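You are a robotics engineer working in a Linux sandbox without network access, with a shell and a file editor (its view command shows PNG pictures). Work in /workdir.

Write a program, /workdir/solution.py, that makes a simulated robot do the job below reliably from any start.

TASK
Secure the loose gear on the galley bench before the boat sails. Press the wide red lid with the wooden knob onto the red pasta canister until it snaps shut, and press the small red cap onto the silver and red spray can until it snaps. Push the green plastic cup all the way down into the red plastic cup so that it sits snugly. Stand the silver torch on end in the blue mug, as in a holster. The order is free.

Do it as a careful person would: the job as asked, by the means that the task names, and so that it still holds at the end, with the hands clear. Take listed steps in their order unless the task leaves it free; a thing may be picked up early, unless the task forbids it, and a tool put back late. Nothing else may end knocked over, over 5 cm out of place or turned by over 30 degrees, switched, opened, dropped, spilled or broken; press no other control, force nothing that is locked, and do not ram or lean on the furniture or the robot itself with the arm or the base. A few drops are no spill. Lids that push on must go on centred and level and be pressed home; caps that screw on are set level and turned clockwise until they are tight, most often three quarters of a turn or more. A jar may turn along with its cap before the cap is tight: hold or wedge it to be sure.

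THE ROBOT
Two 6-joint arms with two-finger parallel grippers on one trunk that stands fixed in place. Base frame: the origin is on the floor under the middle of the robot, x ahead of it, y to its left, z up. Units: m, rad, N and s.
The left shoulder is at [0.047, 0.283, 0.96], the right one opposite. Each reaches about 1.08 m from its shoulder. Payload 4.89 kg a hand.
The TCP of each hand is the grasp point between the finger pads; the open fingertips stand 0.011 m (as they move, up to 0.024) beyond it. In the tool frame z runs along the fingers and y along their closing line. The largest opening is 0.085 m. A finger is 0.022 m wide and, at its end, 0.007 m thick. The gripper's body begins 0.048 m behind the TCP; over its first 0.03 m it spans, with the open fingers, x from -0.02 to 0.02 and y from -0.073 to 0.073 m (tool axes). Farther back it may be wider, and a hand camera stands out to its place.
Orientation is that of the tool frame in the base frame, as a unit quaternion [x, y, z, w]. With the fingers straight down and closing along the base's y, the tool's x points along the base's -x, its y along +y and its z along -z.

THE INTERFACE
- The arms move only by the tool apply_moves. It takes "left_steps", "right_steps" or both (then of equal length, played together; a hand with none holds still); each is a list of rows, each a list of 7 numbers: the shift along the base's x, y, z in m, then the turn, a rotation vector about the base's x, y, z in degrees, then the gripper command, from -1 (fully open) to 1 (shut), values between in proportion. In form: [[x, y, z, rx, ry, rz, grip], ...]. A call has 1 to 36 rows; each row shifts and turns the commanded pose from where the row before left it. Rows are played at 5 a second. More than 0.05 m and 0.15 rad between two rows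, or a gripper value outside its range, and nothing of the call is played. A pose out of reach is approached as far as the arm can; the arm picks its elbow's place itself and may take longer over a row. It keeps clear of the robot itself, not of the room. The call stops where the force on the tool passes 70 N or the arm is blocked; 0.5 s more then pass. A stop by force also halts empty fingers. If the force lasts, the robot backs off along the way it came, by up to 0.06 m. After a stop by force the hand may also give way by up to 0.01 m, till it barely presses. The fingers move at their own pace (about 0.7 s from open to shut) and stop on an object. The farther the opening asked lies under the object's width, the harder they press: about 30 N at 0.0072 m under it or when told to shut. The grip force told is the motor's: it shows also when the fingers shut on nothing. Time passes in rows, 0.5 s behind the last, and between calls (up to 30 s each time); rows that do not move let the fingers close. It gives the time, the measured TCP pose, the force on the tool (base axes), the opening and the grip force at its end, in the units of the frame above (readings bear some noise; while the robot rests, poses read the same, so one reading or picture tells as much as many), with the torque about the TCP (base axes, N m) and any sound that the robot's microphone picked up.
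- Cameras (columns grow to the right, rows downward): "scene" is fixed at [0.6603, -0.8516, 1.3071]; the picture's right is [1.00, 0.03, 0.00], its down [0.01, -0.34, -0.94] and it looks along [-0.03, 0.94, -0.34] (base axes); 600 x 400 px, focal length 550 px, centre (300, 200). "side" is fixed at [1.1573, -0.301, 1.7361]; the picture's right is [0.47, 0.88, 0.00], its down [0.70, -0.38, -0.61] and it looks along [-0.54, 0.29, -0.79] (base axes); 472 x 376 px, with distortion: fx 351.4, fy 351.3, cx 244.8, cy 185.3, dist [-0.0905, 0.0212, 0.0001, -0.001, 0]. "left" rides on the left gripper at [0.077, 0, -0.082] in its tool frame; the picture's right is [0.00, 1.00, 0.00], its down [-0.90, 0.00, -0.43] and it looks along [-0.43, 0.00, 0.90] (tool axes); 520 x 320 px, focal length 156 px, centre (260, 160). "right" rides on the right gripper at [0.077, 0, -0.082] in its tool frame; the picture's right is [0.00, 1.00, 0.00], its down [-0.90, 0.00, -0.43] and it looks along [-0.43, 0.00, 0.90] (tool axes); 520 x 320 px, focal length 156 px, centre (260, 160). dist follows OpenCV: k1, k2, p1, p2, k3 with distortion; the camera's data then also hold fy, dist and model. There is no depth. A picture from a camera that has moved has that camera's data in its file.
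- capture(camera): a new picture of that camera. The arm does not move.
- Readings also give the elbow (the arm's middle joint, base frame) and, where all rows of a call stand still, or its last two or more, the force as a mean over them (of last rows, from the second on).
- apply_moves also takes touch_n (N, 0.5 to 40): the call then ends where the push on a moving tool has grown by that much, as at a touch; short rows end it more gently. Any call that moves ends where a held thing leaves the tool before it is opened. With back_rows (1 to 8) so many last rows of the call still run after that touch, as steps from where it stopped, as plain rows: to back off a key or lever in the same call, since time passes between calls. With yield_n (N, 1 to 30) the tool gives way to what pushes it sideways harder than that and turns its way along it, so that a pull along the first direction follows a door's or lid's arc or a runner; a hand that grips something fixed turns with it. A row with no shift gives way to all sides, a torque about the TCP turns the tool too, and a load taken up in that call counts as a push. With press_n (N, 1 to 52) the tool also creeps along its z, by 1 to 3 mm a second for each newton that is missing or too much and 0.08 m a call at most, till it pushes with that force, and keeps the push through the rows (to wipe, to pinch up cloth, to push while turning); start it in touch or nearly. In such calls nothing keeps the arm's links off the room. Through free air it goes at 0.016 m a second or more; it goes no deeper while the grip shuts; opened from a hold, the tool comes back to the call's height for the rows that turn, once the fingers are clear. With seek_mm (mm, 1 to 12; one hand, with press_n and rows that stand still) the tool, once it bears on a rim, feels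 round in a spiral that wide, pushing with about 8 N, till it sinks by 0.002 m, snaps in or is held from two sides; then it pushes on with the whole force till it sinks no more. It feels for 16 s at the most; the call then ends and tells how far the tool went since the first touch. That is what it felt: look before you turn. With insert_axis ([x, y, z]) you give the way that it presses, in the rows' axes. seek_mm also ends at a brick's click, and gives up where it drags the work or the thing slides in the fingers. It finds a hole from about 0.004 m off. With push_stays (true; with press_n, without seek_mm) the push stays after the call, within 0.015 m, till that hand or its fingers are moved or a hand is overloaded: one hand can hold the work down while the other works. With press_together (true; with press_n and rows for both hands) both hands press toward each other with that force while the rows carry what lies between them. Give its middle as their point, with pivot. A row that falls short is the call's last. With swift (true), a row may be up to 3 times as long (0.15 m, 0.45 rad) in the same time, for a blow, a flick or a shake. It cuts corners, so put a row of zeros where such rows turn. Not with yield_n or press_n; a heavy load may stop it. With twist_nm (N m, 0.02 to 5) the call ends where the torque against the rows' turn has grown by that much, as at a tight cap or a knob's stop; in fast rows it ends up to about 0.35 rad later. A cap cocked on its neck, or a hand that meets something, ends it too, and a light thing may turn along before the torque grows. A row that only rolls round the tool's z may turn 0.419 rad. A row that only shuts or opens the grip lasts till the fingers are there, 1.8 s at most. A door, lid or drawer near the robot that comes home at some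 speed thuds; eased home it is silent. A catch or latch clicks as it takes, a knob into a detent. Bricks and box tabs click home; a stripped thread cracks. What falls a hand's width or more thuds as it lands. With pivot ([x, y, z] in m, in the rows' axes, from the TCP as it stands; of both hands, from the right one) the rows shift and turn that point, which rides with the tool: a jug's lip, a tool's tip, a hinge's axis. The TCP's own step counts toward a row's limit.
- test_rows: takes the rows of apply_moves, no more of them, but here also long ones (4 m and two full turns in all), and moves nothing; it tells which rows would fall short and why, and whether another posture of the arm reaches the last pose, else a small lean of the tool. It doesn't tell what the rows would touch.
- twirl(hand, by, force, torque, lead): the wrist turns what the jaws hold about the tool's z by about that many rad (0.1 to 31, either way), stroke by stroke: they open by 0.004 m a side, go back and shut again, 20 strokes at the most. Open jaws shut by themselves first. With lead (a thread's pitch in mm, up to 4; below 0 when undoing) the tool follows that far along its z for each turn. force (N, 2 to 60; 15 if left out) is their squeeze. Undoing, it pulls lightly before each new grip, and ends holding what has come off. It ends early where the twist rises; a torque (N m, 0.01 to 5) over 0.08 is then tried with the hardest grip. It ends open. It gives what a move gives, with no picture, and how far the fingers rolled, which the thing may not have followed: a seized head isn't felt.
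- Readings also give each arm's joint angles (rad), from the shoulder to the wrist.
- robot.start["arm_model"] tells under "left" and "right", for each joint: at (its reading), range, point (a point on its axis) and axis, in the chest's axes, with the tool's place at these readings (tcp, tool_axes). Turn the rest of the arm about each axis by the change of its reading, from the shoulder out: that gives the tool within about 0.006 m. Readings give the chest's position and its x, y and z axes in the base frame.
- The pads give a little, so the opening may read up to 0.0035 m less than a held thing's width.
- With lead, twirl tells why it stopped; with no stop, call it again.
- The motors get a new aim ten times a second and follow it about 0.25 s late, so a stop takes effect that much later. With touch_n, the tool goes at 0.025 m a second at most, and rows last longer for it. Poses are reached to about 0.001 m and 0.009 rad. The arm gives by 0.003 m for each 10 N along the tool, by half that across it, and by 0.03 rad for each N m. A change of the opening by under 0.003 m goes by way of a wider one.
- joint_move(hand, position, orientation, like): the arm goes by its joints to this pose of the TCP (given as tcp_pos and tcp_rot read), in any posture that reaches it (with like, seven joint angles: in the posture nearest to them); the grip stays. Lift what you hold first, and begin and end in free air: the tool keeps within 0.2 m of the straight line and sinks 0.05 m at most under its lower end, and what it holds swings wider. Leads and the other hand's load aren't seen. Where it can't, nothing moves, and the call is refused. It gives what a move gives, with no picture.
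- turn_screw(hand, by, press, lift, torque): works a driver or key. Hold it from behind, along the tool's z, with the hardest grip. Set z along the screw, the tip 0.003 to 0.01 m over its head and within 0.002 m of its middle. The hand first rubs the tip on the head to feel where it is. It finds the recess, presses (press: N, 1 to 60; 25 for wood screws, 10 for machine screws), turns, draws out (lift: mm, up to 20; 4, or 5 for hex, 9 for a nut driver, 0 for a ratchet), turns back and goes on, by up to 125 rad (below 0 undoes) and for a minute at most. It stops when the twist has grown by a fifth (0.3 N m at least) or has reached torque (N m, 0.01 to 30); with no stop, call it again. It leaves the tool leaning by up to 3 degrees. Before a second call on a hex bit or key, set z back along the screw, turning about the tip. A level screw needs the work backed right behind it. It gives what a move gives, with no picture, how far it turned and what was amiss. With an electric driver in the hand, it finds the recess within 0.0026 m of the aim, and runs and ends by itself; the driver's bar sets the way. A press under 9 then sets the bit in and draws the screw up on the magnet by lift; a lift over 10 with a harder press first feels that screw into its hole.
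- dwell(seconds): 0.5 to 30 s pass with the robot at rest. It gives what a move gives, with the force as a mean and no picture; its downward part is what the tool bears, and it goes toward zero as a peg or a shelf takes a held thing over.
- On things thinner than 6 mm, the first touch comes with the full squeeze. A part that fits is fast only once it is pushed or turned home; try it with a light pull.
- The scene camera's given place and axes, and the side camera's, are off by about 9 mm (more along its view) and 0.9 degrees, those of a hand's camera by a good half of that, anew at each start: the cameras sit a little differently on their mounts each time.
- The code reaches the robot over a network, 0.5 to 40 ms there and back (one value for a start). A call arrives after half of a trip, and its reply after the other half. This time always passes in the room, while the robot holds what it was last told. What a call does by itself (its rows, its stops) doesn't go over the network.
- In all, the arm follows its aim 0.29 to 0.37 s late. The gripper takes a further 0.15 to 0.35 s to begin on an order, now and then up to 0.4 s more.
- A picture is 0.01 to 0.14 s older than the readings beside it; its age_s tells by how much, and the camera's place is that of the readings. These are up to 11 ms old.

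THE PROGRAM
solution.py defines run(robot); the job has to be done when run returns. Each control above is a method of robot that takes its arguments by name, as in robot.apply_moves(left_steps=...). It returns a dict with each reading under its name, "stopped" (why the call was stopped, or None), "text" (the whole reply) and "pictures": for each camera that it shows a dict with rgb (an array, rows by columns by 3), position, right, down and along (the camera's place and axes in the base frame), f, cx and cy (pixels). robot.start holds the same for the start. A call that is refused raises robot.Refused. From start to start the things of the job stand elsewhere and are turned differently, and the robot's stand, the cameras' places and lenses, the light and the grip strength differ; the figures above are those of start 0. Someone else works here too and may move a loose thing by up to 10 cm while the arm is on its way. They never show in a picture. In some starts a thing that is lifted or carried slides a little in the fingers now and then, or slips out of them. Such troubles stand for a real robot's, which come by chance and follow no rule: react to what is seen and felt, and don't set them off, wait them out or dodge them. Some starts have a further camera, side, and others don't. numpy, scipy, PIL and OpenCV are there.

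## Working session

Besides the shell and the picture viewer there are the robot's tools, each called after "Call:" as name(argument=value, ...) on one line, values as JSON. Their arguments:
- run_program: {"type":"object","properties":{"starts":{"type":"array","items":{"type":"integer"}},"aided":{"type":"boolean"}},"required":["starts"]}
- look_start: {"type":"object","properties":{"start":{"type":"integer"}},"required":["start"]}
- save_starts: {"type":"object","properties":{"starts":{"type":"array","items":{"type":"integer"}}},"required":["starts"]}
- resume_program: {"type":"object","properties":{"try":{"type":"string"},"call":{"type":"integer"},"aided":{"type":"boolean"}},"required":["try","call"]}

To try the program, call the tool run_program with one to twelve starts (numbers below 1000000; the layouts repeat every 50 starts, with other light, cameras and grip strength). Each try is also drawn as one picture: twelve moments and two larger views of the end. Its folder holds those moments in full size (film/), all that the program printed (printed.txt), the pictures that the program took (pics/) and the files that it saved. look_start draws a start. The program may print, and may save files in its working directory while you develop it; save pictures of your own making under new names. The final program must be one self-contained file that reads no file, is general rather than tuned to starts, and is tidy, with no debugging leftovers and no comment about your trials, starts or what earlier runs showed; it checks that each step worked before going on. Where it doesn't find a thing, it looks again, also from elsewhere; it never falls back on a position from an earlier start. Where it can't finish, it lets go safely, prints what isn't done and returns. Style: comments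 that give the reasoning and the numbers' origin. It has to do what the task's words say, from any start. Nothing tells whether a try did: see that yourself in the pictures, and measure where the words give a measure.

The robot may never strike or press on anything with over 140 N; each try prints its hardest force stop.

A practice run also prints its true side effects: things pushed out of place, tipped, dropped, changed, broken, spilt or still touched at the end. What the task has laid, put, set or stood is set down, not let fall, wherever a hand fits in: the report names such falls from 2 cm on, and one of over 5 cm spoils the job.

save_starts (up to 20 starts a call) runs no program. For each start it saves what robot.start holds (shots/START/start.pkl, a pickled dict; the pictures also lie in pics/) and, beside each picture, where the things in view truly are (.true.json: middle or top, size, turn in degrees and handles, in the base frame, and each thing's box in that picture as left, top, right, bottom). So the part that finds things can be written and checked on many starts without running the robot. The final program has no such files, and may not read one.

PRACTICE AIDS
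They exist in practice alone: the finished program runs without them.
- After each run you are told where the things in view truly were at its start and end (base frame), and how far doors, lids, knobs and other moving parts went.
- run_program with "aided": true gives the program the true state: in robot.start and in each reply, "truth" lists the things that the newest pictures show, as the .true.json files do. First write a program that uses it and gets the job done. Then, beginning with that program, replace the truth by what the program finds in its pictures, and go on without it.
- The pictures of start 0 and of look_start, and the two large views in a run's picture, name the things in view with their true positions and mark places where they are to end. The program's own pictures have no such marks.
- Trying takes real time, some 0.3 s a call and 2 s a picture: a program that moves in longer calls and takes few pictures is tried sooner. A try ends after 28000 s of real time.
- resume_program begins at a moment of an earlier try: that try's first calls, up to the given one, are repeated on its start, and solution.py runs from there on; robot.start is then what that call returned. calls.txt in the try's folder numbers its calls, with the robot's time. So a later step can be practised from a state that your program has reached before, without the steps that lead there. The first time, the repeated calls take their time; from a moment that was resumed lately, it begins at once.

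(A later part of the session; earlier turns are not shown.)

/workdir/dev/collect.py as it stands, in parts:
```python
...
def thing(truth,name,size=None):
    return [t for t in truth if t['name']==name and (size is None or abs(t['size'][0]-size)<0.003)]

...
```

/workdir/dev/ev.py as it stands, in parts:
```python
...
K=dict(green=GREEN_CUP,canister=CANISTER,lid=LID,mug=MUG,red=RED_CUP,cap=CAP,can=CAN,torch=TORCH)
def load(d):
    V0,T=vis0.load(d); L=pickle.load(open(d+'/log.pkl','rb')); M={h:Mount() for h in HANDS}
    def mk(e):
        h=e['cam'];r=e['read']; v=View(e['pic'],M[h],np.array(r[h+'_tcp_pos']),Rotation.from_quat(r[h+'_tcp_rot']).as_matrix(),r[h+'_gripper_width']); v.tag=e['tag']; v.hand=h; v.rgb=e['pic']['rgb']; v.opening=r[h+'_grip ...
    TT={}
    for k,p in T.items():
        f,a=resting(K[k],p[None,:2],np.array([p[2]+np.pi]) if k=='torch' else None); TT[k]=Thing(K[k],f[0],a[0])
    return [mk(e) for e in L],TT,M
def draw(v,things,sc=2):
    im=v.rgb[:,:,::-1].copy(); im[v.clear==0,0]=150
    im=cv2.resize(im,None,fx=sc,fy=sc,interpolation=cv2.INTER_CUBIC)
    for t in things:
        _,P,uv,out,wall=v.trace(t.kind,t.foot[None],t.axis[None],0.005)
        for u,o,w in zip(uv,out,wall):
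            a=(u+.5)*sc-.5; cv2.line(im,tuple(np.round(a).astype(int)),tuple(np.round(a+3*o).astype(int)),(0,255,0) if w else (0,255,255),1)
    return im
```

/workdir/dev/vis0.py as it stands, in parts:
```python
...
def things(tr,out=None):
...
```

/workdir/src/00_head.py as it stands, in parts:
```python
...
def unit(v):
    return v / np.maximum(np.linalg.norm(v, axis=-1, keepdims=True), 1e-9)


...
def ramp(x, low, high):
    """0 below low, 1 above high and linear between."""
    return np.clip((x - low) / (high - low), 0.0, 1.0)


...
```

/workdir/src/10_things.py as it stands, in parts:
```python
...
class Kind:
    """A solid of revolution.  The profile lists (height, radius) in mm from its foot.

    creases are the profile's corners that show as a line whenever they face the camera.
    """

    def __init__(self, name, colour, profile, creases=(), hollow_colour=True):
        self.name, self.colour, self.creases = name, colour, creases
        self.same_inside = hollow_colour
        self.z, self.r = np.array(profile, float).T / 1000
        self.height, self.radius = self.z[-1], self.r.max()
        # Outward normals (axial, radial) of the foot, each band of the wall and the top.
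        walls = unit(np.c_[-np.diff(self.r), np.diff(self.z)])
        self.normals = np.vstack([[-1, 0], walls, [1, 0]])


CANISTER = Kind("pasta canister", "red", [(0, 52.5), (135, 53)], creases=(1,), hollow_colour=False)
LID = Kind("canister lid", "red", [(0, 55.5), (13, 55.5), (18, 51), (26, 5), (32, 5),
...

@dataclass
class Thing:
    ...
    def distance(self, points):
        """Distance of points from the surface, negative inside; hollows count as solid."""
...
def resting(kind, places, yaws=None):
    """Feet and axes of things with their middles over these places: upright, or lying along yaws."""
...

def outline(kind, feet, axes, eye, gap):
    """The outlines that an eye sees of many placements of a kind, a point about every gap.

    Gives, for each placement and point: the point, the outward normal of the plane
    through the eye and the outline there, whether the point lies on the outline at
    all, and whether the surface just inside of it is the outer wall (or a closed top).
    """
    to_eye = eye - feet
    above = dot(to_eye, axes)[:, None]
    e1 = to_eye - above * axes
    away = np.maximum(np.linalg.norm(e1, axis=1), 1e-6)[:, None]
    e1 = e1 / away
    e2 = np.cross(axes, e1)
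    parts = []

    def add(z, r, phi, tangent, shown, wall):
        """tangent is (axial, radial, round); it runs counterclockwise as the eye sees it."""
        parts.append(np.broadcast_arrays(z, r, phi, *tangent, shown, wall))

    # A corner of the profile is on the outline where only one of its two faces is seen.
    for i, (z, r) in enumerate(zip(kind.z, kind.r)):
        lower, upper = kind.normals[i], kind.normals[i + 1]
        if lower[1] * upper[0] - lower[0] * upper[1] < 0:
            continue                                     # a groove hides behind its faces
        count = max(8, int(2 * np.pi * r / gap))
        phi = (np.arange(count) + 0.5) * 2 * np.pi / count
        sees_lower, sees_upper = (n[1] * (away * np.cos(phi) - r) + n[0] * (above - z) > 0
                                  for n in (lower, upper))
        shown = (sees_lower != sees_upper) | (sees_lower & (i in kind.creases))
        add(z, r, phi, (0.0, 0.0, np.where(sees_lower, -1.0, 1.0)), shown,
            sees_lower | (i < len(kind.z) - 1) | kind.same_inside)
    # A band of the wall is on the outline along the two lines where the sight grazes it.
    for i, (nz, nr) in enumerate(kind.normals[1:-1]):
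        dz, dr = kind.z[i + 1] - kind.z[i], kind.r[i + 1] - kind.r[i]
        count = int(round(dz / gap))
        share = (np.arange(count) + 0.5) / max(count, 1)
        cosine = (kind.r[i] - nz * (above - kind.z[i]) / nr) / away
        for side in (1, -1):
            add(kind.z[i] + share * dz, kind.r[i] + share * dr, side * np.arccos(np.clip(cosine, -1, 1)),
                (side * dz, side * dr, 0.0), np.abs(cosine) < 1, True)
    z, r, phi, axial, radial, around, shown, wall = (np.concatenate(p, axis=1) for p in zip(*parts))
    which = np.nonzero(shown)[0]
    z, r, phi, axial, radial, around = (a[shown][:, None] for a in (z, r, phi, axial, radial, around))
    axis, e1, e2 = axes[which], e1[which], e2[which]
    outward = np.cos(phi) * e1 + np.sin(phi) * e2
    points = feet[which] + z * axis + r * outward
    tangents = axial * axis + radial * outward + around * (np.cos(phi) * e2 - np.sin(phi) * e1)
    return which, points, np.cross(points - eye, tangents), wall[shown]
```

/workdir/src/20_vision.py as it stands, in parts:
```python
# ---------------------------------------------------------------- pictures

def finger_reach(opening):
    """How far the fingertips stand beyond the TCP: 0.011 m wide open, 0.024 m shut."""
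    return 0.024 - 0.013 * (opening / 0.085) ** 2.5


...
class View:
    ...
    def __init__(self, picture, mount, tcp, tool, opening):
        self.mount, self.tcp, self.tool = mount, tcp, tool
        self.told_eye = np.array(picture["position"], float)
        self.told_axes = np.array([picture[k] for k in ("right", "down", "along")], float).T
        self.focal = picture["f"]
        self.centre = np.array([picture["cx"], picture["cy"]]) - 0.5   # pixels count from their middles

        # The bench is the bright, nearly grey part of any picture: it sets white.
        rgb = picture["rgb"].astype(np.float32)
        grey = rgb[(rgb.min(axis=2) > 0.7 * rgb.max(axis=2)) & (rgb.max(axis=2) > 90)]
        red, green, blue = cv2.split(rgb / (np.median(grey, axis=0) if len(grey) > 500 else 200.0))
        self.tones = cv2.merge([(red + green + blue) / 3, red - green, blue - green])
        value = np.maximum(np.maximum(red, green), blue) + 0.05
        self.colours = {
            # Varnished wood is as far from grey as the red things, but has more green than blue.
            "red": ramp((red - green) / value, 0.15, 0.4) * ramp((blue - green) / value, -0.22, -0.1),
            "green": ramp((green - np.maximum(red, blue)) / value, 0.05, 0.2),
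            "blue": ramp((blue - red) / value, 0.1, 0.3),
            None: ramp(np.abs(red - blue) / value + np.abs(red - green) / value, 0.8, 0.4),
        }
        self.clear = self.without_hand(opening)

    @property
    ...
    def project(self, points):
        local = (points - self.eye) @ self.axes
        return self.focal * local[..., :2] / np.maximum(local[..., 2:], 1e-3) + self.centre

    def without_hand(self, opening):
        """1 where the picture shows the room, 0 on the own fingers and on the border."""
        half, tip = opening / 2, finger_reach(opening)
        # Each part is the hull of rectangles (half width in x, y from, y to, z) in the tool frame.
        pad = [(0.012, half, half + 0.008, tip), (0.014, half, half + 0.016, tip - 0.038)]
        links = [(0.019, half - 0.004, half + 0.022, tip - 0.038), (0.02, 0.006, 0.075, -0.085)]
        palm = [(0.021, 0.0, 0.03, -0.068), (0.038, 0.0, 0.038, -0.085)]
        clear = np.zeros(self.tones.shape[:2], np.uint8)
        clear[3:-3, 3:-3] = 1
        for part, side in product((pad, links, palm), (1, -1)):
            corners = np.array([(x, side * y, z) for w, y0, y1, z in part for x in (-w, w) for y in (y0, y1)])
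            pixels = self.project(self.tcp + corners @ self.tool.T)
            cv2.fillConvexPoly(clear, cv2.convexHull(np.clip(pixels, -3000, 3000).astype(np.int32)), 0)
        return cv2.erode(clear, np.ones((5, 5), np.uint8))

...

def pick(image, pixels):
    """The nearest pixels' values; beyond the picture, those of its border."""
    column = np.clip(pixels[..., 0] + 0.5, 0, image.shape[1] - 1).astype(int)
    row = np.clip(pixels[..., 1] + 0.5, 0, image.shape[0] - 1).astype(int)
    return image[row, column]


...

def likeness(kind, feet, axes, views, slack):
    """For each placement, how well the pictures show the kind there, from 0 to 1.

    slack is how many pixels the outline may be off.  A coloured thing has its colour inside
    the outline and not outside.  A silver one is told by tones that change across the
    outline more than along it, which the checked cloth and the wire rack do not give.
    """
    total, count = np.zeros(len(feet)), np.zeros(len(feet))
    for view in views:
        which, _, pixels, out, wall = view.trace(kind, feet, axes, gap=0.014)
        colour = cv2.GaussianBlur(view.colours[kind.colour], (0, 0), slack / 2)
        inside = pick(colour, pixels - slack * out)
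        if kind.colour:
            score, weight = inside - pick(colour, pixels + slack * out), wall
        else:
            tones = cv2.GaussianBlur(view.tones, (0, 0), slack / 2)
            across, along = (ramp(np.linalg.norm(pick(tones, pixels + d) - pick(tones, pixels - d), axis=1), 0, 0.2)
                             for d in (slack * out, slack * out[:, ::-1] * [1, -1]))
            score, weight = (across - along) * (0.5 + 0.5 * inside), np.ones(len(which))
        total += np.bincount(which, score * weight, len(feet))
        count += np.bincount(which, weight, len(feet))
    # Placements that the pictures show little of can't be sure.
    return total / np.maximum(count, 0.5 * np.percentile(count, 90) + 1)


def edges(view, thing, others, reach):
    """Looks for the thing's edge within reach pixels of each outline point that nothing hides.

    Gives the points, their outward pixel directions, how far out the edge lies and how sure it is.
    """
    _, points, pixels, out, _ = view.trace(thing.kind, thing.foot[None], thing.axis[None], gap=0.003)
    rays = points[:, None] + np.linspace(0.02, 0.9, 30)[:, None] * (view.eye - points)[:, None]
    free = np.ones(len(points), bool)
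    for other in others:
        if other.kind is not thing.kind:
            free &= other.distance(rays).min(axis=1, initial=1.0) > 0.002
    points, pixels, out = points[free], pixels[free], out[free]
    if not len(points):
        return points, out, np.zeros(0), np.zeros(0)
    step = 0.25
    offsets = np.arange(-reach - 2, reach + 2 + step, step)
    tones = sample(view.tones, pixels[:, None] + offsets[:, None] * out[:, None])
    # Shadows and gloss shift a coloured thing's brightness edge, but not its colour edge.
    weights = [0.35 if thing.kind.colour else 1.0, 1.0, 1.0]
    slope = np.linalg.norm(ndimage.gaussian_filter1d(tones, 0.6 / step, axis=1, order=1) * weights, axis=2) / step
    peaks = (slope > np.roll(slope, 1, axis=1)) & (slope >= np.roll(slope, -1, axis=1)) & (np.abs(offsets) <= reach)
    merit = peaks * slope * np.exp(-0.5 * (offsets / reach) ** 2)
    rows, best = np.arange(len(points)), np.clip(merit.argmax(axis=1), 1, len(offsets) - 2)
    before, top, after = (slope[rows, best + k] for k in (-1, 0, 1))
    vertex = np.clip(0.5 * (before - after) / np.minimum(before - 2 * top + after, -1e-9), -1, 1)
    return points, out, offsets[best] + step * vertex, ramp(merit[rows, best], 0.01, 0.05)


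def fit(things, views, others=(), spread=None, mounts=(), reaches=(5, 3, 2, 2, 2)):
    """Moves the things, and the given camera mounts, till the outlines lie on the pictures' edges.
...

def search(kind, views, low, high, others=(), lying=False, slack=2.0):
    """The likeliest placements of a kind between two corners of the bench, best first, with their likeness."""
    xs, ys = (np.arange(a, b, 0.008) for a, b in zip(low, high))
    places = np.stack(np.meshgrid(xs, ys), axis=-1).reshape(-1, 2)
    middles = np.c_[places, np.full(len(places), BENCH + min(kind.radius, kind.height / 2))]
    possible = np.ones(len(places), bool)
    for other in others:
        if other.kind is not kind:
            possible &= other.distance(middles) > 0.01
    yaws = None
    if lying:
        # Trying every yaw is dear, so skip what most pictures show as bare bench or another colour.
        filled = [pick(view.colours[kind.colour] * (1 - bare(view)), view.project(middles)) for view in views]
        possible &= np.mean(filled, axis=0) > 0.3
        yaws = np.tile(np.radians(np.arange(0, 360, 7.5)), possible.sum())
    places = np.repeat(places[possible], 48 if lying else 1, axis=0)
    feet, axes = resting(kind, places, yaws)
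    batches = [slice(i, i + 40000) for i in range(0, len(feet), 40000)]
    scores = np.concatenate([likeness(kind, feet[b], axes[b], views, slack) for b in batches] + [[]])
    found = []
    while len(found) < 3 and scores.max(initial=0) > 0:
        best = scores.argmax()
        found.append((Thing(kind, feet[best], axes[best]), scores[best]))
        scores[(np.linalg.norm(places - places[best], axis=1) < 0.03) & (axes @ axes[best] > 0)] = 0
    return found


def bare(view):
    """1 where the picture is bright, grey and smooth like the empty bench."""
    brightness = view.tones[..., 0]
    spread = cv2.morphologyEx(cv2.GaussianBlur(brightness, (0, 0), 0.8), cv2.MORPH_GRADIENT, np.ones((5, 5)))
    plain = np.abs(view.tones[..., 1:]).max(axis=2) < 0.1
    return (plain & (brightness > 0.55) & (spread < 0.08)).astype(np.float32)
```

View /workdir/v/c.png

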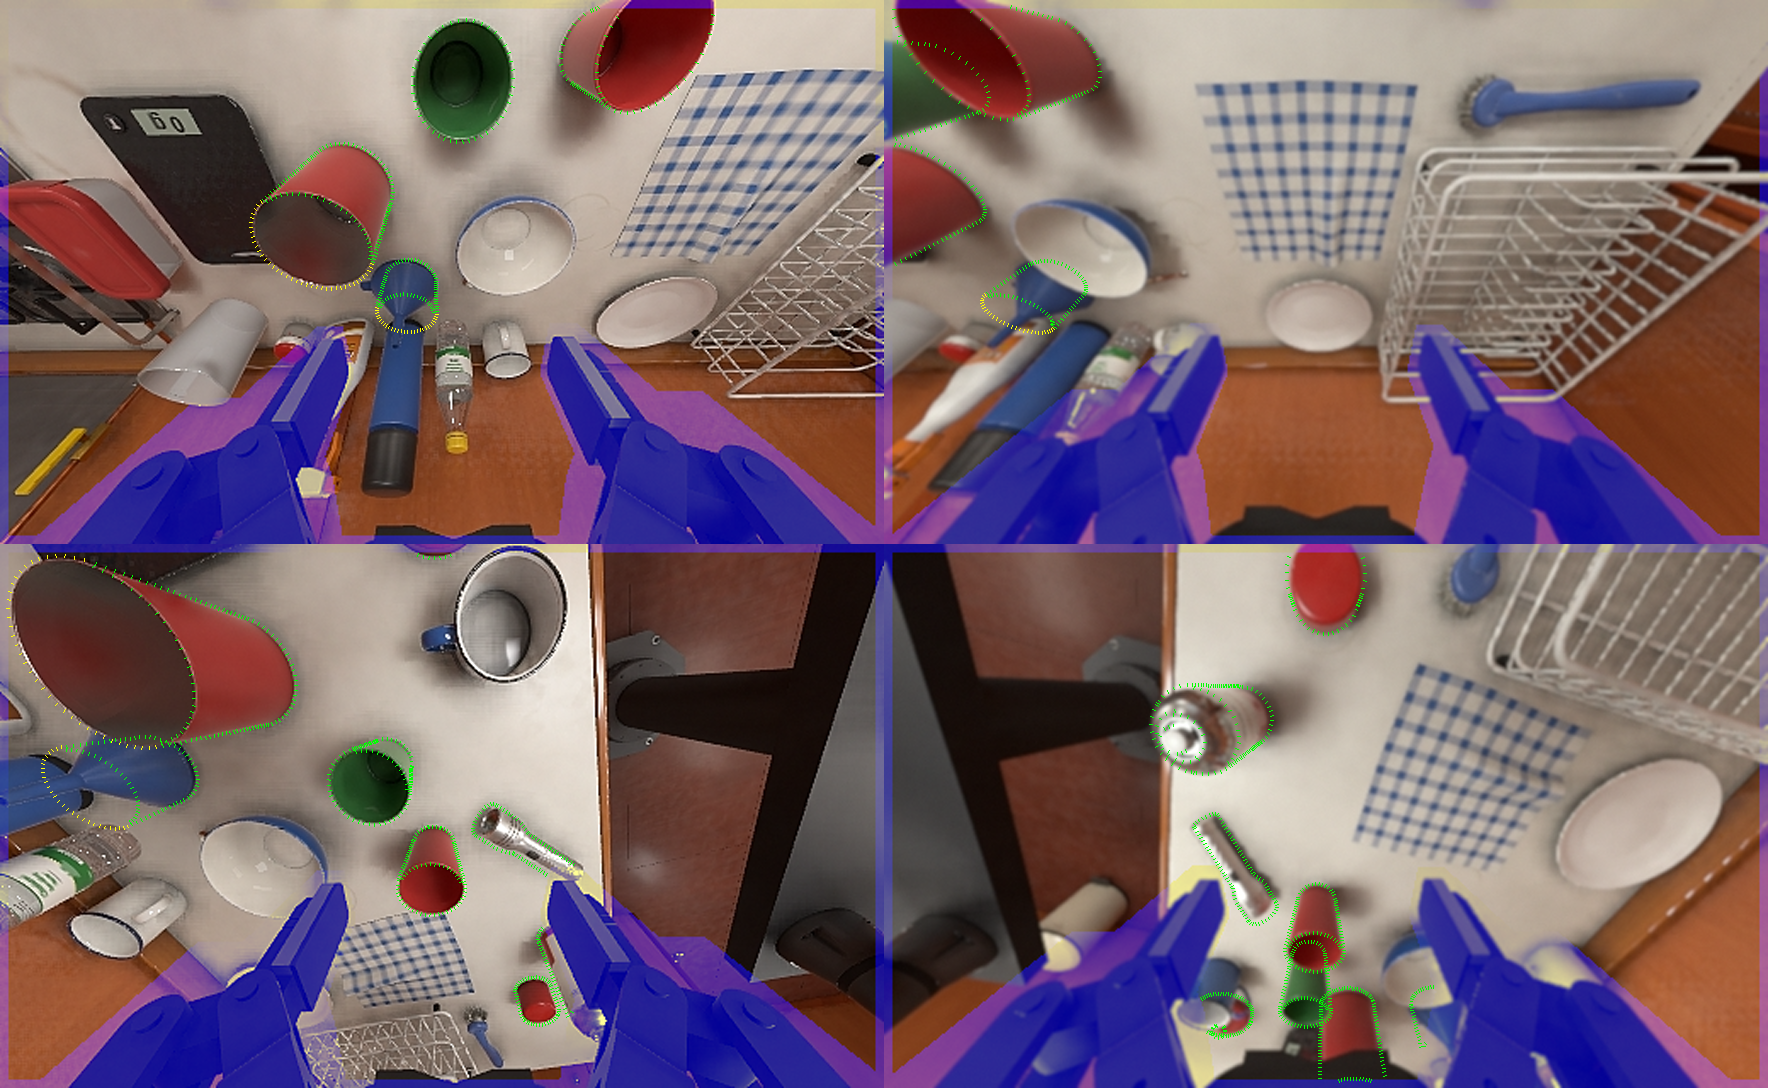

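View /workdir/start0/pics/000_scene.png

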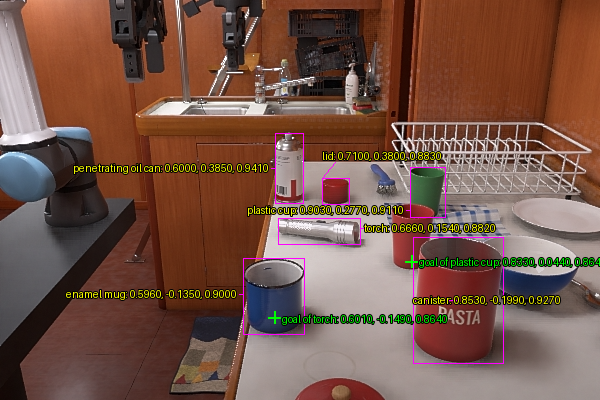

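```bash
cd /workdir; python3 - <<'E'
import re
s=open('src/10_things.py').read()
s=s.replace('''    creases are the profile's corners that show as a line whenever they face the camera.
    """

    def __init__(self, name, colour, profile, creases=(), hollow_colour=True):
        self.name, self.colour, self.creases = name, colour, creases
        self.same_inside = hollow_colour
''','''    creases are the profile's corners that show as a line whenever they face the camera.
    The outline borders on the colour up to the height painted (mm).
    """

    def __init__(self, name, profile, creases=(), colour=None, painted=0):
        self.name, self.creases, self.colour, self.painted = name, creases, colour, painted / 1000
''')
a=s.index('CANISTER = Kind'); b=s.index('@dataclass')
s=s[:a]+'''CUP_PROFILE = [(0, 25), (5, 27.5), (100, 36.3)]
CANISTER = Kind("pasta canister", [(0, 52.5), (135, 53)], creases=(1,), colour="red", painted=134)
LID = Kind("canister lid", [(0, 55.5), (13, 55.5), (18, 51), (26, 5), (32, 5), (35, 9.5), (39, 10.5), (43, 7)],
           colour="red", painted=20)
CAN = Kind("spray can", [(0, 32), (124, 32), (137, 27), (146, 16), (150, 16), (150.1, 8), (162, 7.5)], creases=(1, 4))
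CAP = Kind("spray can cap", [(0, 33), (42, 32.5), (46, 29)], colour="red", painted=47)
RED_CUP = Kind("red cup", CUP_PROFILE, creases=(2,), colour="red", painted=101)
GREEN_CUP = Kind("green cup", CUP_PROFILE, creases=(2,), colour="green", painted=101)
MUG = Kind("blue mug", [(0, 37), (6, 40), (78, 42.5)], creases=(2,), colour="blue", painted=77)
TORCH = Kind("torch", [(0, 22), (40, 22), (62, 15), (167, 15)])


'''+s[b:]
a=s.index('def outline')
s=s[:a]+'''def outline(kind, feet, axes, eye, gap):
    """The outlines that an eye sees of many placements of a kind, a point about every gap.

    Gives, for each point: the placement's index, the point's height on the thing, the point,
    and the outward normal of the plane through the eye and the outline there.
    """
    to_eye = eye - feet
    above = dot(to_eye, axes)[:, None]
    toward = to_eye - above * axes
    away = np.maximum(np.linalg.norm(toward, axis=1), 1e-6)[:, None]
    toward = toward / away
    parts = []      # height, radius, angle from the eye's side, tangent (axial, radial, round), shown

    # A corner of the profile is on the outline where only one of its two faces is seen.
    # Tangents run counterclockwise as the eye sees them.
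    for i, (z, r) in enumerate(zip(kind.z, kind.r)):
        lower, upper = kind.normals[i], kind.normals[i + 1]
        if lower[1] * upper[0] - lower[0] * upper[1] < 0:
            continue                                     # a groove hides behind its faces
        count = max(4, int(2 * np.pi * r / gap))
        phi = (np.arange(count) + 0.5) * 2 * np.pi / count
        sees_lower, sees_upper = (n[1] * (away * np.cos(phi) - r) + n[0] * (above - z) > 0 for n in (lower, upper))
        shown = (sees_lower != sees_upper) | (sees_lower & (i in kind.creases))
        parts.append((z, r, phi, 0.0, 0.0, np.where(sees_lower, -1.0, 1.0), shown))
    # A band of the wall is on the outline along the two lines where the sight grazes it.
    for i, (nz, nr) in enumerate(kind.normals[1:-1]):
        dz, dr = kind.z[i + 1] - kind.z[i], kind.r[i + 1] - kind.r[i]
        count = int(round(dz / gap))
        share = (np.arange(count) + 0.5) / max(count, 1)
        cosine = (kind.r[i] - nz * (above - kind.z[i]) / nr) / away
        for side in (1, -1):
            parts.append((kind.z[i] + share * dz, kind.r[i] + share * dr, side * np.arccos(np.clip(cosine, -1, 1)),
                          side * dz, side * dr, 0.0, np.abs(cosine) < 1))
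    *columns, shown = (np.concatenate(c, axis=1) for c in zip(*(np.broadcast_arrays(*p) for p in parts)))
    which = np.nonzero(shown)[0]
    z, r, phi, axial, radial, around = (column[shown][:, None] for column in columns)
    axis, toward, beside = axes[which], toward[which], np.cross(axes, toward)[which]
    cos, sin = np.cos(phi), np.sin(phi)
    outward = cos * toward + sin * beside
    points = feet[which] + z * axis + r * outward
    tangents = axial * axis + radial * outward + around * (cos * beside - sin * toward)
    return which, z[:, 0], points, np.cross(points - eye, tangents)
'''
open('src/10_things.py','w').write(s)

s=open('src/20_vision.py').read()
s=s.replace('''            None: ramp(np.abs(red - blue) / value + np.abs(red - green) / value, 0.8, 0.4),
        }
        self.clear = self.without_hand(opening)
''','''        }
        # The way that edges run, as a doubled angle, so that crossing edges cancel in a blur.
        dx, dy = (cv2.Sobel(blur(self.tones, 0.6), -1, *order, scale=1 / 8) for order in ((1, 0), (0, 1)))
        self.grain = cv2.merge([dot(dx, dx) - dot(dy, dy), 2 * dot(dx, dy)]) / (
            dot(dx, dx) + dot(dy, dy) + 0.03 ** 2)[..., None]
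        self.opening = opening
''')
s=s.replace('''    def without_hand(self, opening):
        """1 where the picture shows the room, 0 on the own fingers and on the border."""
        half, tip = opening / 2, finger_reach(opening)
''','''    def clear(self, things=()):
        """1 where the picture shows the room; 0 on the border, the own fingers and these things."""
        half, tip = self.opening / 2, finger_reach(self.opening)
''')
a=s.index('        clear = np.zeros(self.tones'); b=s.index('def pick')
s=s[:a]+'''        hulls = [self.tcp + [(x, side * y, z) for w, y0, y1, z in part for x in (-w, w) for y in (y0, y1)] @ self.tool.T
                 for part, side in product((pad, links, palm), (1, -1))]
        hulls += [outline(t.kind, t.foot[None], t.axis[None], self.eye, 0.01)[2] for t in things]
        clear = np.zeros(self.tones.shape[:2], np.uint8)
        clear[1:-1, 1:-1] = 1
        for points in hulls:
            points = points[(points - self.eye) @ self.axes[:, 2] > 0.01]
            if len(points):
                cv2.fillConvexPoly(clear, cv2.convexHull(self.project(points).astype(np.int32)), 0)
        return cv2.erode(clear, np.ones((5, 5), np.uint8))

    def trace(self, kind, feet, axes, gap, clear):
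        """The outlines in the clear part of the picture: placement, height, point, pixel, outward direction."""
        which, heights, points, normals = outline(kind, feet, axes, self.eye, gap)
        pixels = self.project(points)
        seen = pick(clear, pixels) > 0
        return which[seen], heights[seen], points[seen], pixels[seen], unit(normals[seen] @ self.axes[:, :2])


def blur(image, width):
    return cv2.GaussianBlur(image, (0, 0), width)


'''+s[b:]
a=s.index('def likeness'); b=s.index('def edges')
s=s[:a]+'''def likeness(kind, feet, axes, views, others, slack):
    """For each placement, how well the pictures show the kind there, up to 1.

    slack is how many pixels the outline may be off.  Where a thing is painted, its colour
    lies inside of the outline and not outside.  Elsewhere an edge runs along the outline.
    """
    total, count = np.zeros(len(feet)), np.zeros(len(feet))
    gap = 0.006 * slack
    for view in views:
        middles = feet + kind.height / 2 * axes
        near = np.nonzero((np.linalg.norm(middles - view.eye, axis=1) < SIGHT)
                          & (unit(middles - view.eye) @ view.axes[:, 2] > 0.35))[0]
        which, heights, _, pixels, out = view.trace(kind, feet[near], axes[near], gap, view.clear(others))
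        doubled = np.c_[out[:, 0] ** 2 - out[:, 1] ** 2, 2 * out[:, 0] * out[:, 1]]
        score = dot(pick(blur(view.grain, slack / 2), pixels), doubled)
        if kind.colour:
            colour = blur(view.colours[kind.colour], slack / 2)
            contrast = pick(colour, pixels - slack * out) - pick(colour, pixels + slack * out)
            score = np.where(heights < kind.painted, contrast, score)
        else:
            score -= pick(sum(view.colours.values()), pixels - slack * out)
        total += np.bincount(near[which], score, len(feet))
        count += np.bincount(near[which], minlength=len(feet))
    return total / (count + 0.15 / gap)      # half an outline of doubt: a glimpse can't be sure


'''+s[b:]
s=s.replace("    _, points, pixels, out, _ = view.trace(thing.kind, thing.foot[None], thing.axis[None], gap=0.003)\n","    _, _, points, pixels, out = view.trace(thing.kind, thing.foot[None], thing.axis[None], 0.003, view.clear())\n")
s=s.replace("    free = np.ones(len(points), bool)\n","    free = np.linalg.norm(points - view.eye, axis=1) < SIGHT\n")
s=s.replace("# ---------------------------------------------------------------- pictures\n","# ---------------------------------------------------------------- pictures\n\nSIGHT = 0.55                      # farther off, a hand camera has under 0.3 pixels to the mm\n\n")
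a=s.index('def search'); b=s.index('def bare')
s=s[:a]+'''def search(kind, views, low, high, others=(), lying=False):
    """The likeliest placements of a kind between two corners of the bench, best first.

    A coarse grid over place and yaw is refined twice round its best cells.
    """
    steps = np.array([0.016, 0.016, np.radians(15)])
    yaws = np.arange(0, 2 * np.pi, steps[2]) if lying else [0.0]
    poses = np.array(list(product(*(np.arange(a, b, steps[0]) for a, b in zip(low, high)), yaws)))
    for other in others:
        poses = poses[other.distance(np.c_[poses[:, :2], np.full(len(poses), BENCH + 0.01)]) > 0.01]
    around = np.array(list(product((-1, 0, 1), (-1, 0, 1), (-1, 0, 1) if lying else [0])))
    for slack, keep in ((4.0, 300 if lying else 40), (3.0, 40), (2.0, 5)):
        feet, axes = resting(kind, poses[:, :2], poses[:, 2] if lying else None)
        scores = likeness(kind, feet, axes, views, others, slack)
        best = []
        while len(best) < keep and scores.max(initial=0) > 0:
            best.append(scores.argmax())
            alike = np.linalg.norm(feet - feet[best[-1]], axis=1) + 0.1 * np.linalg.norm(axes - axes[best[-1]], axis=1)
            scores[alike < (0.02 if keep > 5 else 0.04)] = 0
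        steps = steps / 2
        poses = (poses[best][:, None] + around * steps).reshape(-1, 3)
    return [Thing(kind, feet[i], axes[i]) for i in best]


def judge(thing, views, others):
    """Fits a candidate to the pictures; gives how sure it then is, up to 1."""
    support = fit([thing], views, others)[0]
    look = likeness(thing.kind, thing.foot[None], thing.axis[None], views, (), 2.0)[0]
    return np.sqrt(support * max(look, 0.0)),support,look


'''+s[b:]
open('src/20_vision.py','w').write(s)
s=open('dev/ev.py').read()
s=s.replace("im[v.clear==0,0]=150","im[v.clear()==0,0]=150").replace("_,P,uv,out,wall=v.trace(t.kind,t.foot[None],t.axis[None],0.005)","_,hh,P,uv,out=v.trace(t.kind,t.foot[None],t.axis[None],0.005,v.clear()); wall=hh<t.kind.painted")
open('dev/ev.py','w').write(s)
E
cat > /tmp/t1.py <<'E'
exec(open('/workdir/dev/ev.py').read())
import copy
for d in sorted(glob.glob('runs/009*')):
    V,T,M=load(d); S=[v for v in V if v.tag=='survey']; found={}
    print(d); t=time.time()
    C={k:search(K[k],S,(0.42,-0.56),(1.12,0.66)) for k in ('green','red','cap','canister','lid','mug')}
    print(' search %.1fs'%(time.time()-t)); t=time.time()
    sup=fit([copy.copy(c[0]) for c in C.values()],S,mounts=list(M.values()),reaches=(8,6,4,3,2,2,2)); print('  calib',np.array(sup),[m.error*1000 for m in M.values()],'%.1fs'%(time.time()-t))
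    for k in K:
        t=time.time()
        c=C[k] if k in C else search(K[k],S,(0.42,-0.56),(1.12,0.66),list(found.values()),lying=k=='torch')
        t1=time.time()
        sc=[judge(x,S,list(found.values())) for x in c]
        found[k]=c[int(np.argmax([s[0] for s in sc]))]
        print('  ',k,' '.join('[%d %d: %.2f %.2f]'%(*((x.middle-T[k].middle)[:2]*1000),s[1],s[2]) for x,s in zip(c,sc)),'%.1fs %.1fs'%(t1-t,time.time()-t1))
    sup=fit(list(found.values()),S,mounts=list(M.values()),reaches=(3,2,2,2)); print('  calib',np.array(sup),[m.error*1000 for m in M.values()])
    print('  ',' '.join('%s %s'%(k,(found[k].middle-T[k].middle)[:2]*1000) for k in found),found['torch'].axis@T['torch'].axis)
E
time timeout 550 python3 /tmp/t1.py | sed 's/array//g'
```

```text
runs/009_start10
 search 3.6s
  calib [0.8038 0.8788 0.7963 0.8528 0.9734 0.7705] [([ 2.4407,  1.9926,  0.993 ,  1.0727, -3.1213,  5.9128]), ([  0.6778,   6.5236, -11.6548,   0.7009,  -1.9618,   8.193 ])] 3.5s
   green [0 1: 0.80 0.53] [355 -297: 0.24 -0.05] [2 41: 0.27 0.08] [0 -51: 0.13 0.05] [33 -29: 0.17 0.06] 0.0s 1.7s
   canister [0 0: 0.84 0.53] [-113 -155: 0.38 0.34] [160 -282: 0.13 0.13] [64 156: 0.19 0.13] [-110 565: 0.18 0.12] 0.0s 1.6s
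   lid [-1 0: 0.97 0.76] [178 353: 0.09 0.11] [-3 736: 0.17 0.14] [42 732: 0.20 0.13] [-180 -122: 0.17 0.07] 0.0s 2.1s
   mug [-1 0: 0.77 0.41] [86 -228: 0.19 0.16] [423 -115: 0.14 0.20] [613 -133: 0.28 0.19] [180 -101: 0.00 0.18] 0.0s 1.8s
   red [0 0: 0.88 0.54] [-134 418: 0.34 0.32] [-152 -287: 0.29 0.25] [23 758: 0.19 0.11] [-86 -154: 0.21 0.05] 0.0s 1.8s
   cap [0 1: 0.80 0.68] [138 -411: 0.36 0.32] [0 -741: 0.42 0.24] [162 344: 0.32 0.21] [-1 -702: 0.18 0.16] 0.0s 1.6s
   can [0 0: 0.76 0.47] [486 -628: 0.62 0.37] [-101 -409: 0.40 0.08] [232 248: 0.61 0.11] [195 327: 0.55 0.15] 1.2s 2.7s
   torch [3 3: 0.66 0.51] [8 7: 0.54 0.41] [454 432: 0.81 0.41] [338 333: 0.67 0.40] [337 288: 0.64 0.37] 14.7s 2.5s
  calib [0.812  0.8424 0.9738 0.7723 0.878  0.8341 0.7525 0.6601] [([ 2.8595,  1.5861,  1.2108, -0.3376, -3.9122,  5.4088]), ([  0.6652,   6.2925, -11.5645,   0.0865,  -2.0136,   8.4925])]
   green [0.6052 1.3307] canister [-0.449   0.4431] lid [-1.4811 -0.262 ] mug [-0.9691  0.911 ] red [0.091  0.5956] cap [0.6493 0.9315] can [1.0745 0.3138] torch [3.8718 3.2492] 0.999618488581298
runs/009_start18
 search 4.2s
  calib [0.8501 0.2202 0.8455 0.8315 0.9598 0.8446] [([-2.5997, -3.3829,  2.8359, -1.2602,  8.0307, -2.8675]), ([ 1.5508, -1.1702,  8.0676,  7.9492,  5.8033, -4.9109])] 3.3s
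   green [0 0: 0.85 0.60] [36 -14: 0.18 0.06] [261 -378: 0.26 0.03] [69 12: 0.26 0.06] [310 -329: 0.25 0.02] 0.0s 1.8s
   canister [0 0: 0.83 0.53] [-140 -108: 0.43 0.39] [-143 638: 0.17 0.15] [-85 475: 0.17 0.10] [218 862: 0.47 0.13] 0.0s 1.7s
   lid [-2 0: 0.96 0.75] [8 762: 0.18 0.15] [308 153: 0.17 0.18] [43 738: 0.13 0.14] [-178 879: 0.20 0.11] 0.0s 2.4s
   mug [-1 1: 0.84 0.53] [-64 -282: 0.23 0.21] [290 -163: 0.12 0.15] [61 -181: 0.25 0.14] [199 -148: 0.21 0.19] 0.0s 2.2s
   red [-235 590: 0.28 0.27] [0 0: 0.82 0.44] [-255 -117: 0.23 0.21] [-414 140: 0.13 0.09] [-138 -44: 0.47 0.07] 0.0s 2.0s
   cap [0 1: 0.90 0.72] [1 -738: 0.39 0.25] [264 -589: 0.20 0.16] [-32 -748: 0.23 0.15] [100 -630: 0.40 0.09] 0.0s 1.9s
   can [0 0: 0.75 0.46] [216 413: 0.60 0.24] [212 464: 0.55 0.21] [461 -339: 0.54 0.22] [193 355: 0.57 0.18] 1.2s 2.6s
   torch [12 4: 0.54 0.53] [11 4: 0.44 0.45] [285 359: 0.60 0.42] [229 368: 0.57 0.42] [278 400: 0.61 0.39] 11.3s 2.3s
  calib [0.8479 0.8222 0.9598 0.8346 0.8555 0.904  0.7591 0.5523] [([-1.7008, -3.3003,  2.691 , -1.5029,  5.4534, -2.3553]), ([ 1.4028, -1.4133,  9.0741,  8.0324,  6.0315, -5.0335])]
   green [0.8632 0.6975] canister [-0.0264 -0.0232] lid [-2.1834 -0.3585] mug [-1.4533  0.6701] red [-0.5119  0.0365] cap [-0.0627  1.1886] can [0.2928 0.56  ] torch [12.003   3.8919] 0.9989940947739334
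runs/009_start35
 search 3.9s
  calib [0.8452 0.8664 0.8115 0.9203 0.9702 0.814 ] [([ 4.791 , -2.3112,  8.2395,  4.0364,  6.2416,  2.1602]), ([ 3.0034,  6.2919, -1.8183, -4.6315,  3.4973,  2.441 ])] 3.0s
   green [0 1: 0.85 0.63] [67 -22: 0.14 0.17] [-32 12: 0.33 0.11] [80 3: 0.15 0.08] [107 -37: 0.11 0.03] 0.0s 1.3s
   canister [0 1: 0.90 0.65] [-164 -198: 0.34 0.32] [82 -346: 0.18 0.12] [-185 -169: 0.09 0.12] [-143 562: 0.14 0.13] 0.0s 1.3s
   lid [0 0: 0.97 0.80] [168 204: 0.52 0.33] [15 765: 0.18 0.17] [174 364: 0.20 0.17] [41 730: 0.16 0.16] 0.0s 2.1s
   mug [-1 1: 0.81 0.47] [343 343: 0.29 0.04] [8 -192: 0.37 0.18] [183 716: 0.28 0.11] [336 -72: 0.12 0.11] 0.0s 2.0s
   red [0 1: 0.86 0.59] [-163 -343: 0.22 0.22] [-130 372: 0.31 0.31] [-14 -177: 0.23 0.13] [170 -565: 0.27 0.09] 0.0s 2.0s
   cap [-1 1: 0.83 0.72] [131 -366: 0.39 0.35] [126 -547: 1.00 0.23] [-29 -718: 0.27 0.07] [-40 -748: 0.46 0.17] 0.0s 1.5s
   can [0 0: 0.72 0.40] [-151 448: 0.36 0.14] [516 -699: 0.35 0.13] [453 196: 0.53 0.12] [315 416: 0.56 0.13] 0.8s 1.6s
   torch [0 4: 0.63 0.52] [7 1: 0.45 0.43] [202 323: 0.62 0.40] [212 406: 0.52 0.36] [7 4: 0.47 0.45] 9.7s 1.7s
  calib [0.8649 0.9159 0.9702 0.8183 0.858  0.7897 0.7241 0.8332] [([ 4.5366, -2.0433,  8.0018,  4.6308,  6.4678,  2.4171]), ([ 3.1098,  6.0821, -1.6683, -4.7754,  3.0387,  2.292 ])]
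   green [-0.1441  1.7745] canister [0.6954 1.0772] lid [-0.2562 -0.1869] mug [-1.294  0.998] red [-0.3675  1.3845] cap [-1.8405  1.4563] can [-1.      0.2259] torch [-1.2888  4.5665] 0.9999981779204489
runs/009_start5
 search 3.1s
  calib [0.8929 0.8657 0.5882 0.9264 0.9746 0.8726] [([ 2.0039, -3.2197,  1.4514,  2.6273,  1.0664, -1.2261]), ([-0.9846, -4.7786,  5.1455, -1.5483, -5.224 , 12.4063])] 2.8s
   green [0 0: 0.83 0.54] [341 3: 0.23 0.03] [46 9: 0.09 0.04] [342 40: 0.32 0.02] [-24 -19: 0.08 0.03] 0.0s 1.1s
   canister [0 0: 0.93 0.71] [-245 -86: 0.40 0.38] [17 -215: 0.21 0.17] [-246 667: 0.12 0.12] [-199 648: 0.16 0.15] 0.0s 1.2s
   lid [0 0: 0.97 0.79] [250 87: 0.80 0.35] [12 765: 0.14 0.14] [19 717: 0.11 0.12] [329 -130: 0.21 0.06] 0.0s 1.5s
   mug [-1 0: 0.87 0.43] [25 -115: 0.34 0.21] [494 -1: 0.24 0.15] [164 95: 0.22 0.15] [40 586: 0.11 0.13] 0.0s 1.4s
   red [0 0: 0.86 0.56] [-92 381: 0.42 0.32] [-115 -323: 0.25 0.24] [118 -246: 0.39 0.19] [121 -278: 0.34 0.12] 0.0s 1.6s
   cap [-1 1: 0.59 0.68] [0 -730: 0.46 0.27] [94 -377: 0.28 0.32] [214 -635: 1.00 0.28] [-43 -735: 0.44 0.14] 0.0s 1.8s
   can [0 0: 0.69 0.43] [-167 470: 0.62 0.13] [274 385: 0.52 0.18] [273 295: 0.44 0.17] [300 450: 0.58 0.18] 0.7s 2.3s
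   torch [-1 1: 0.77 0.49] [271 592: 0.72 0.42] [239 539: 0.65 0.42] [202 498: 0.47 0.44] [268 480: 0.45 0.45] 10.8s 2.2s
  calib [0.8879 0.9359 0.9746 0.8655 0.8444 0.5702 0.7    0.7556] [([ 2.1473, -4.1481,  1.4062,  0.4799,  0.0014, -0.5237]), ([-0.5914, -4.9452,  5.2017, -1.8797, -5.7599, 10.6324])]
   green [0.3926 0.3079] canister [0.8842 0.1113] lid [ 0.4336 -0.1261] mug [-1.1335  0.1408] red [-0.0106 -0.2065] cap [-1.5549  1.5377] can [-0.4384 -0.5565] torch [-2.0429  1.9415] 0.9999999039506025
real	2m38.655s
user	2m44.581s
sys	0m5.791s
```

```bash
cd /workdir; cat > /tmp/t2.py <<'E'
exec(open('/workdir/dev/ev.py').read())
M0=pickle.load(open('dev/m0.pkl','rb')); print(type(M0), M0 if len(str(M0))<900 else str(M0)[:900])
rows=[]
for d in sorted(glob.glob('runs/009*')):
    V,T,M=load(d); S=[v for v in V if v.tag=='survey']
    import copy
    fit([copy.copy(T[k]) for k in T if k!='torch'],S,mounts=list(M.values()),reaches=(8,6,4,3,2,2,2))
    t=T['torch']; row=[]
    vs=sorted(V,key=lambda v:np.linalg.norm(v.eye-t.middle)+10*(pick(v.clear(),v.project(t.middle))==0))
    for v in [vs[i] for i in (0,1,2,4,6)]:
        u=v.project(t.middle); sz=int(v.focal*0.11/max((t.middle-v.eye)@v.axes[:,2],.1)); sc=180/sz
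        A=np.array([[sc,0,180-sc*u[0]],[0,sc,130-sc*u[1]]])
        im=cv2.warpAffine(v.rgb[:,:,::-1].copy(),A,(360,260),flags=cv2.INTER_CUBIC)
        _,hh,P,uv,out=v.trace(t.kind,t.foot[None],t.axis[None],0.008,v.clear())
        for q in uv@A[:,:2].T+A[:,2]: cv2.circle(im,tuple(np.round(q).astype(int)),1,(0,200,0),-1)
        row.append(im)
    rows.append(np.hstack(row))
cv2.imwrite('v/c.png',np.vstack(rows))
E
python3 /tmp/t2.py | cut -c1-300
```

```text
<class 'dict'> {'runs/009_start10': array([ 0.0012,  0.0033,  0.0005,  0.0053,  0.0014,  0.0068,  0.0001,  0.0047, -0.0102, -0.0036, -0.0006,  0.0087]), 'runs/009_start18': array([-0.0022, -0.002 ,  0.0032,  0.0025,  0.0067, -0.0024,  0.0006, -0.0002,  0.0092,  0.0105,  0.0083, -0.0058]), 'runs/009_
```

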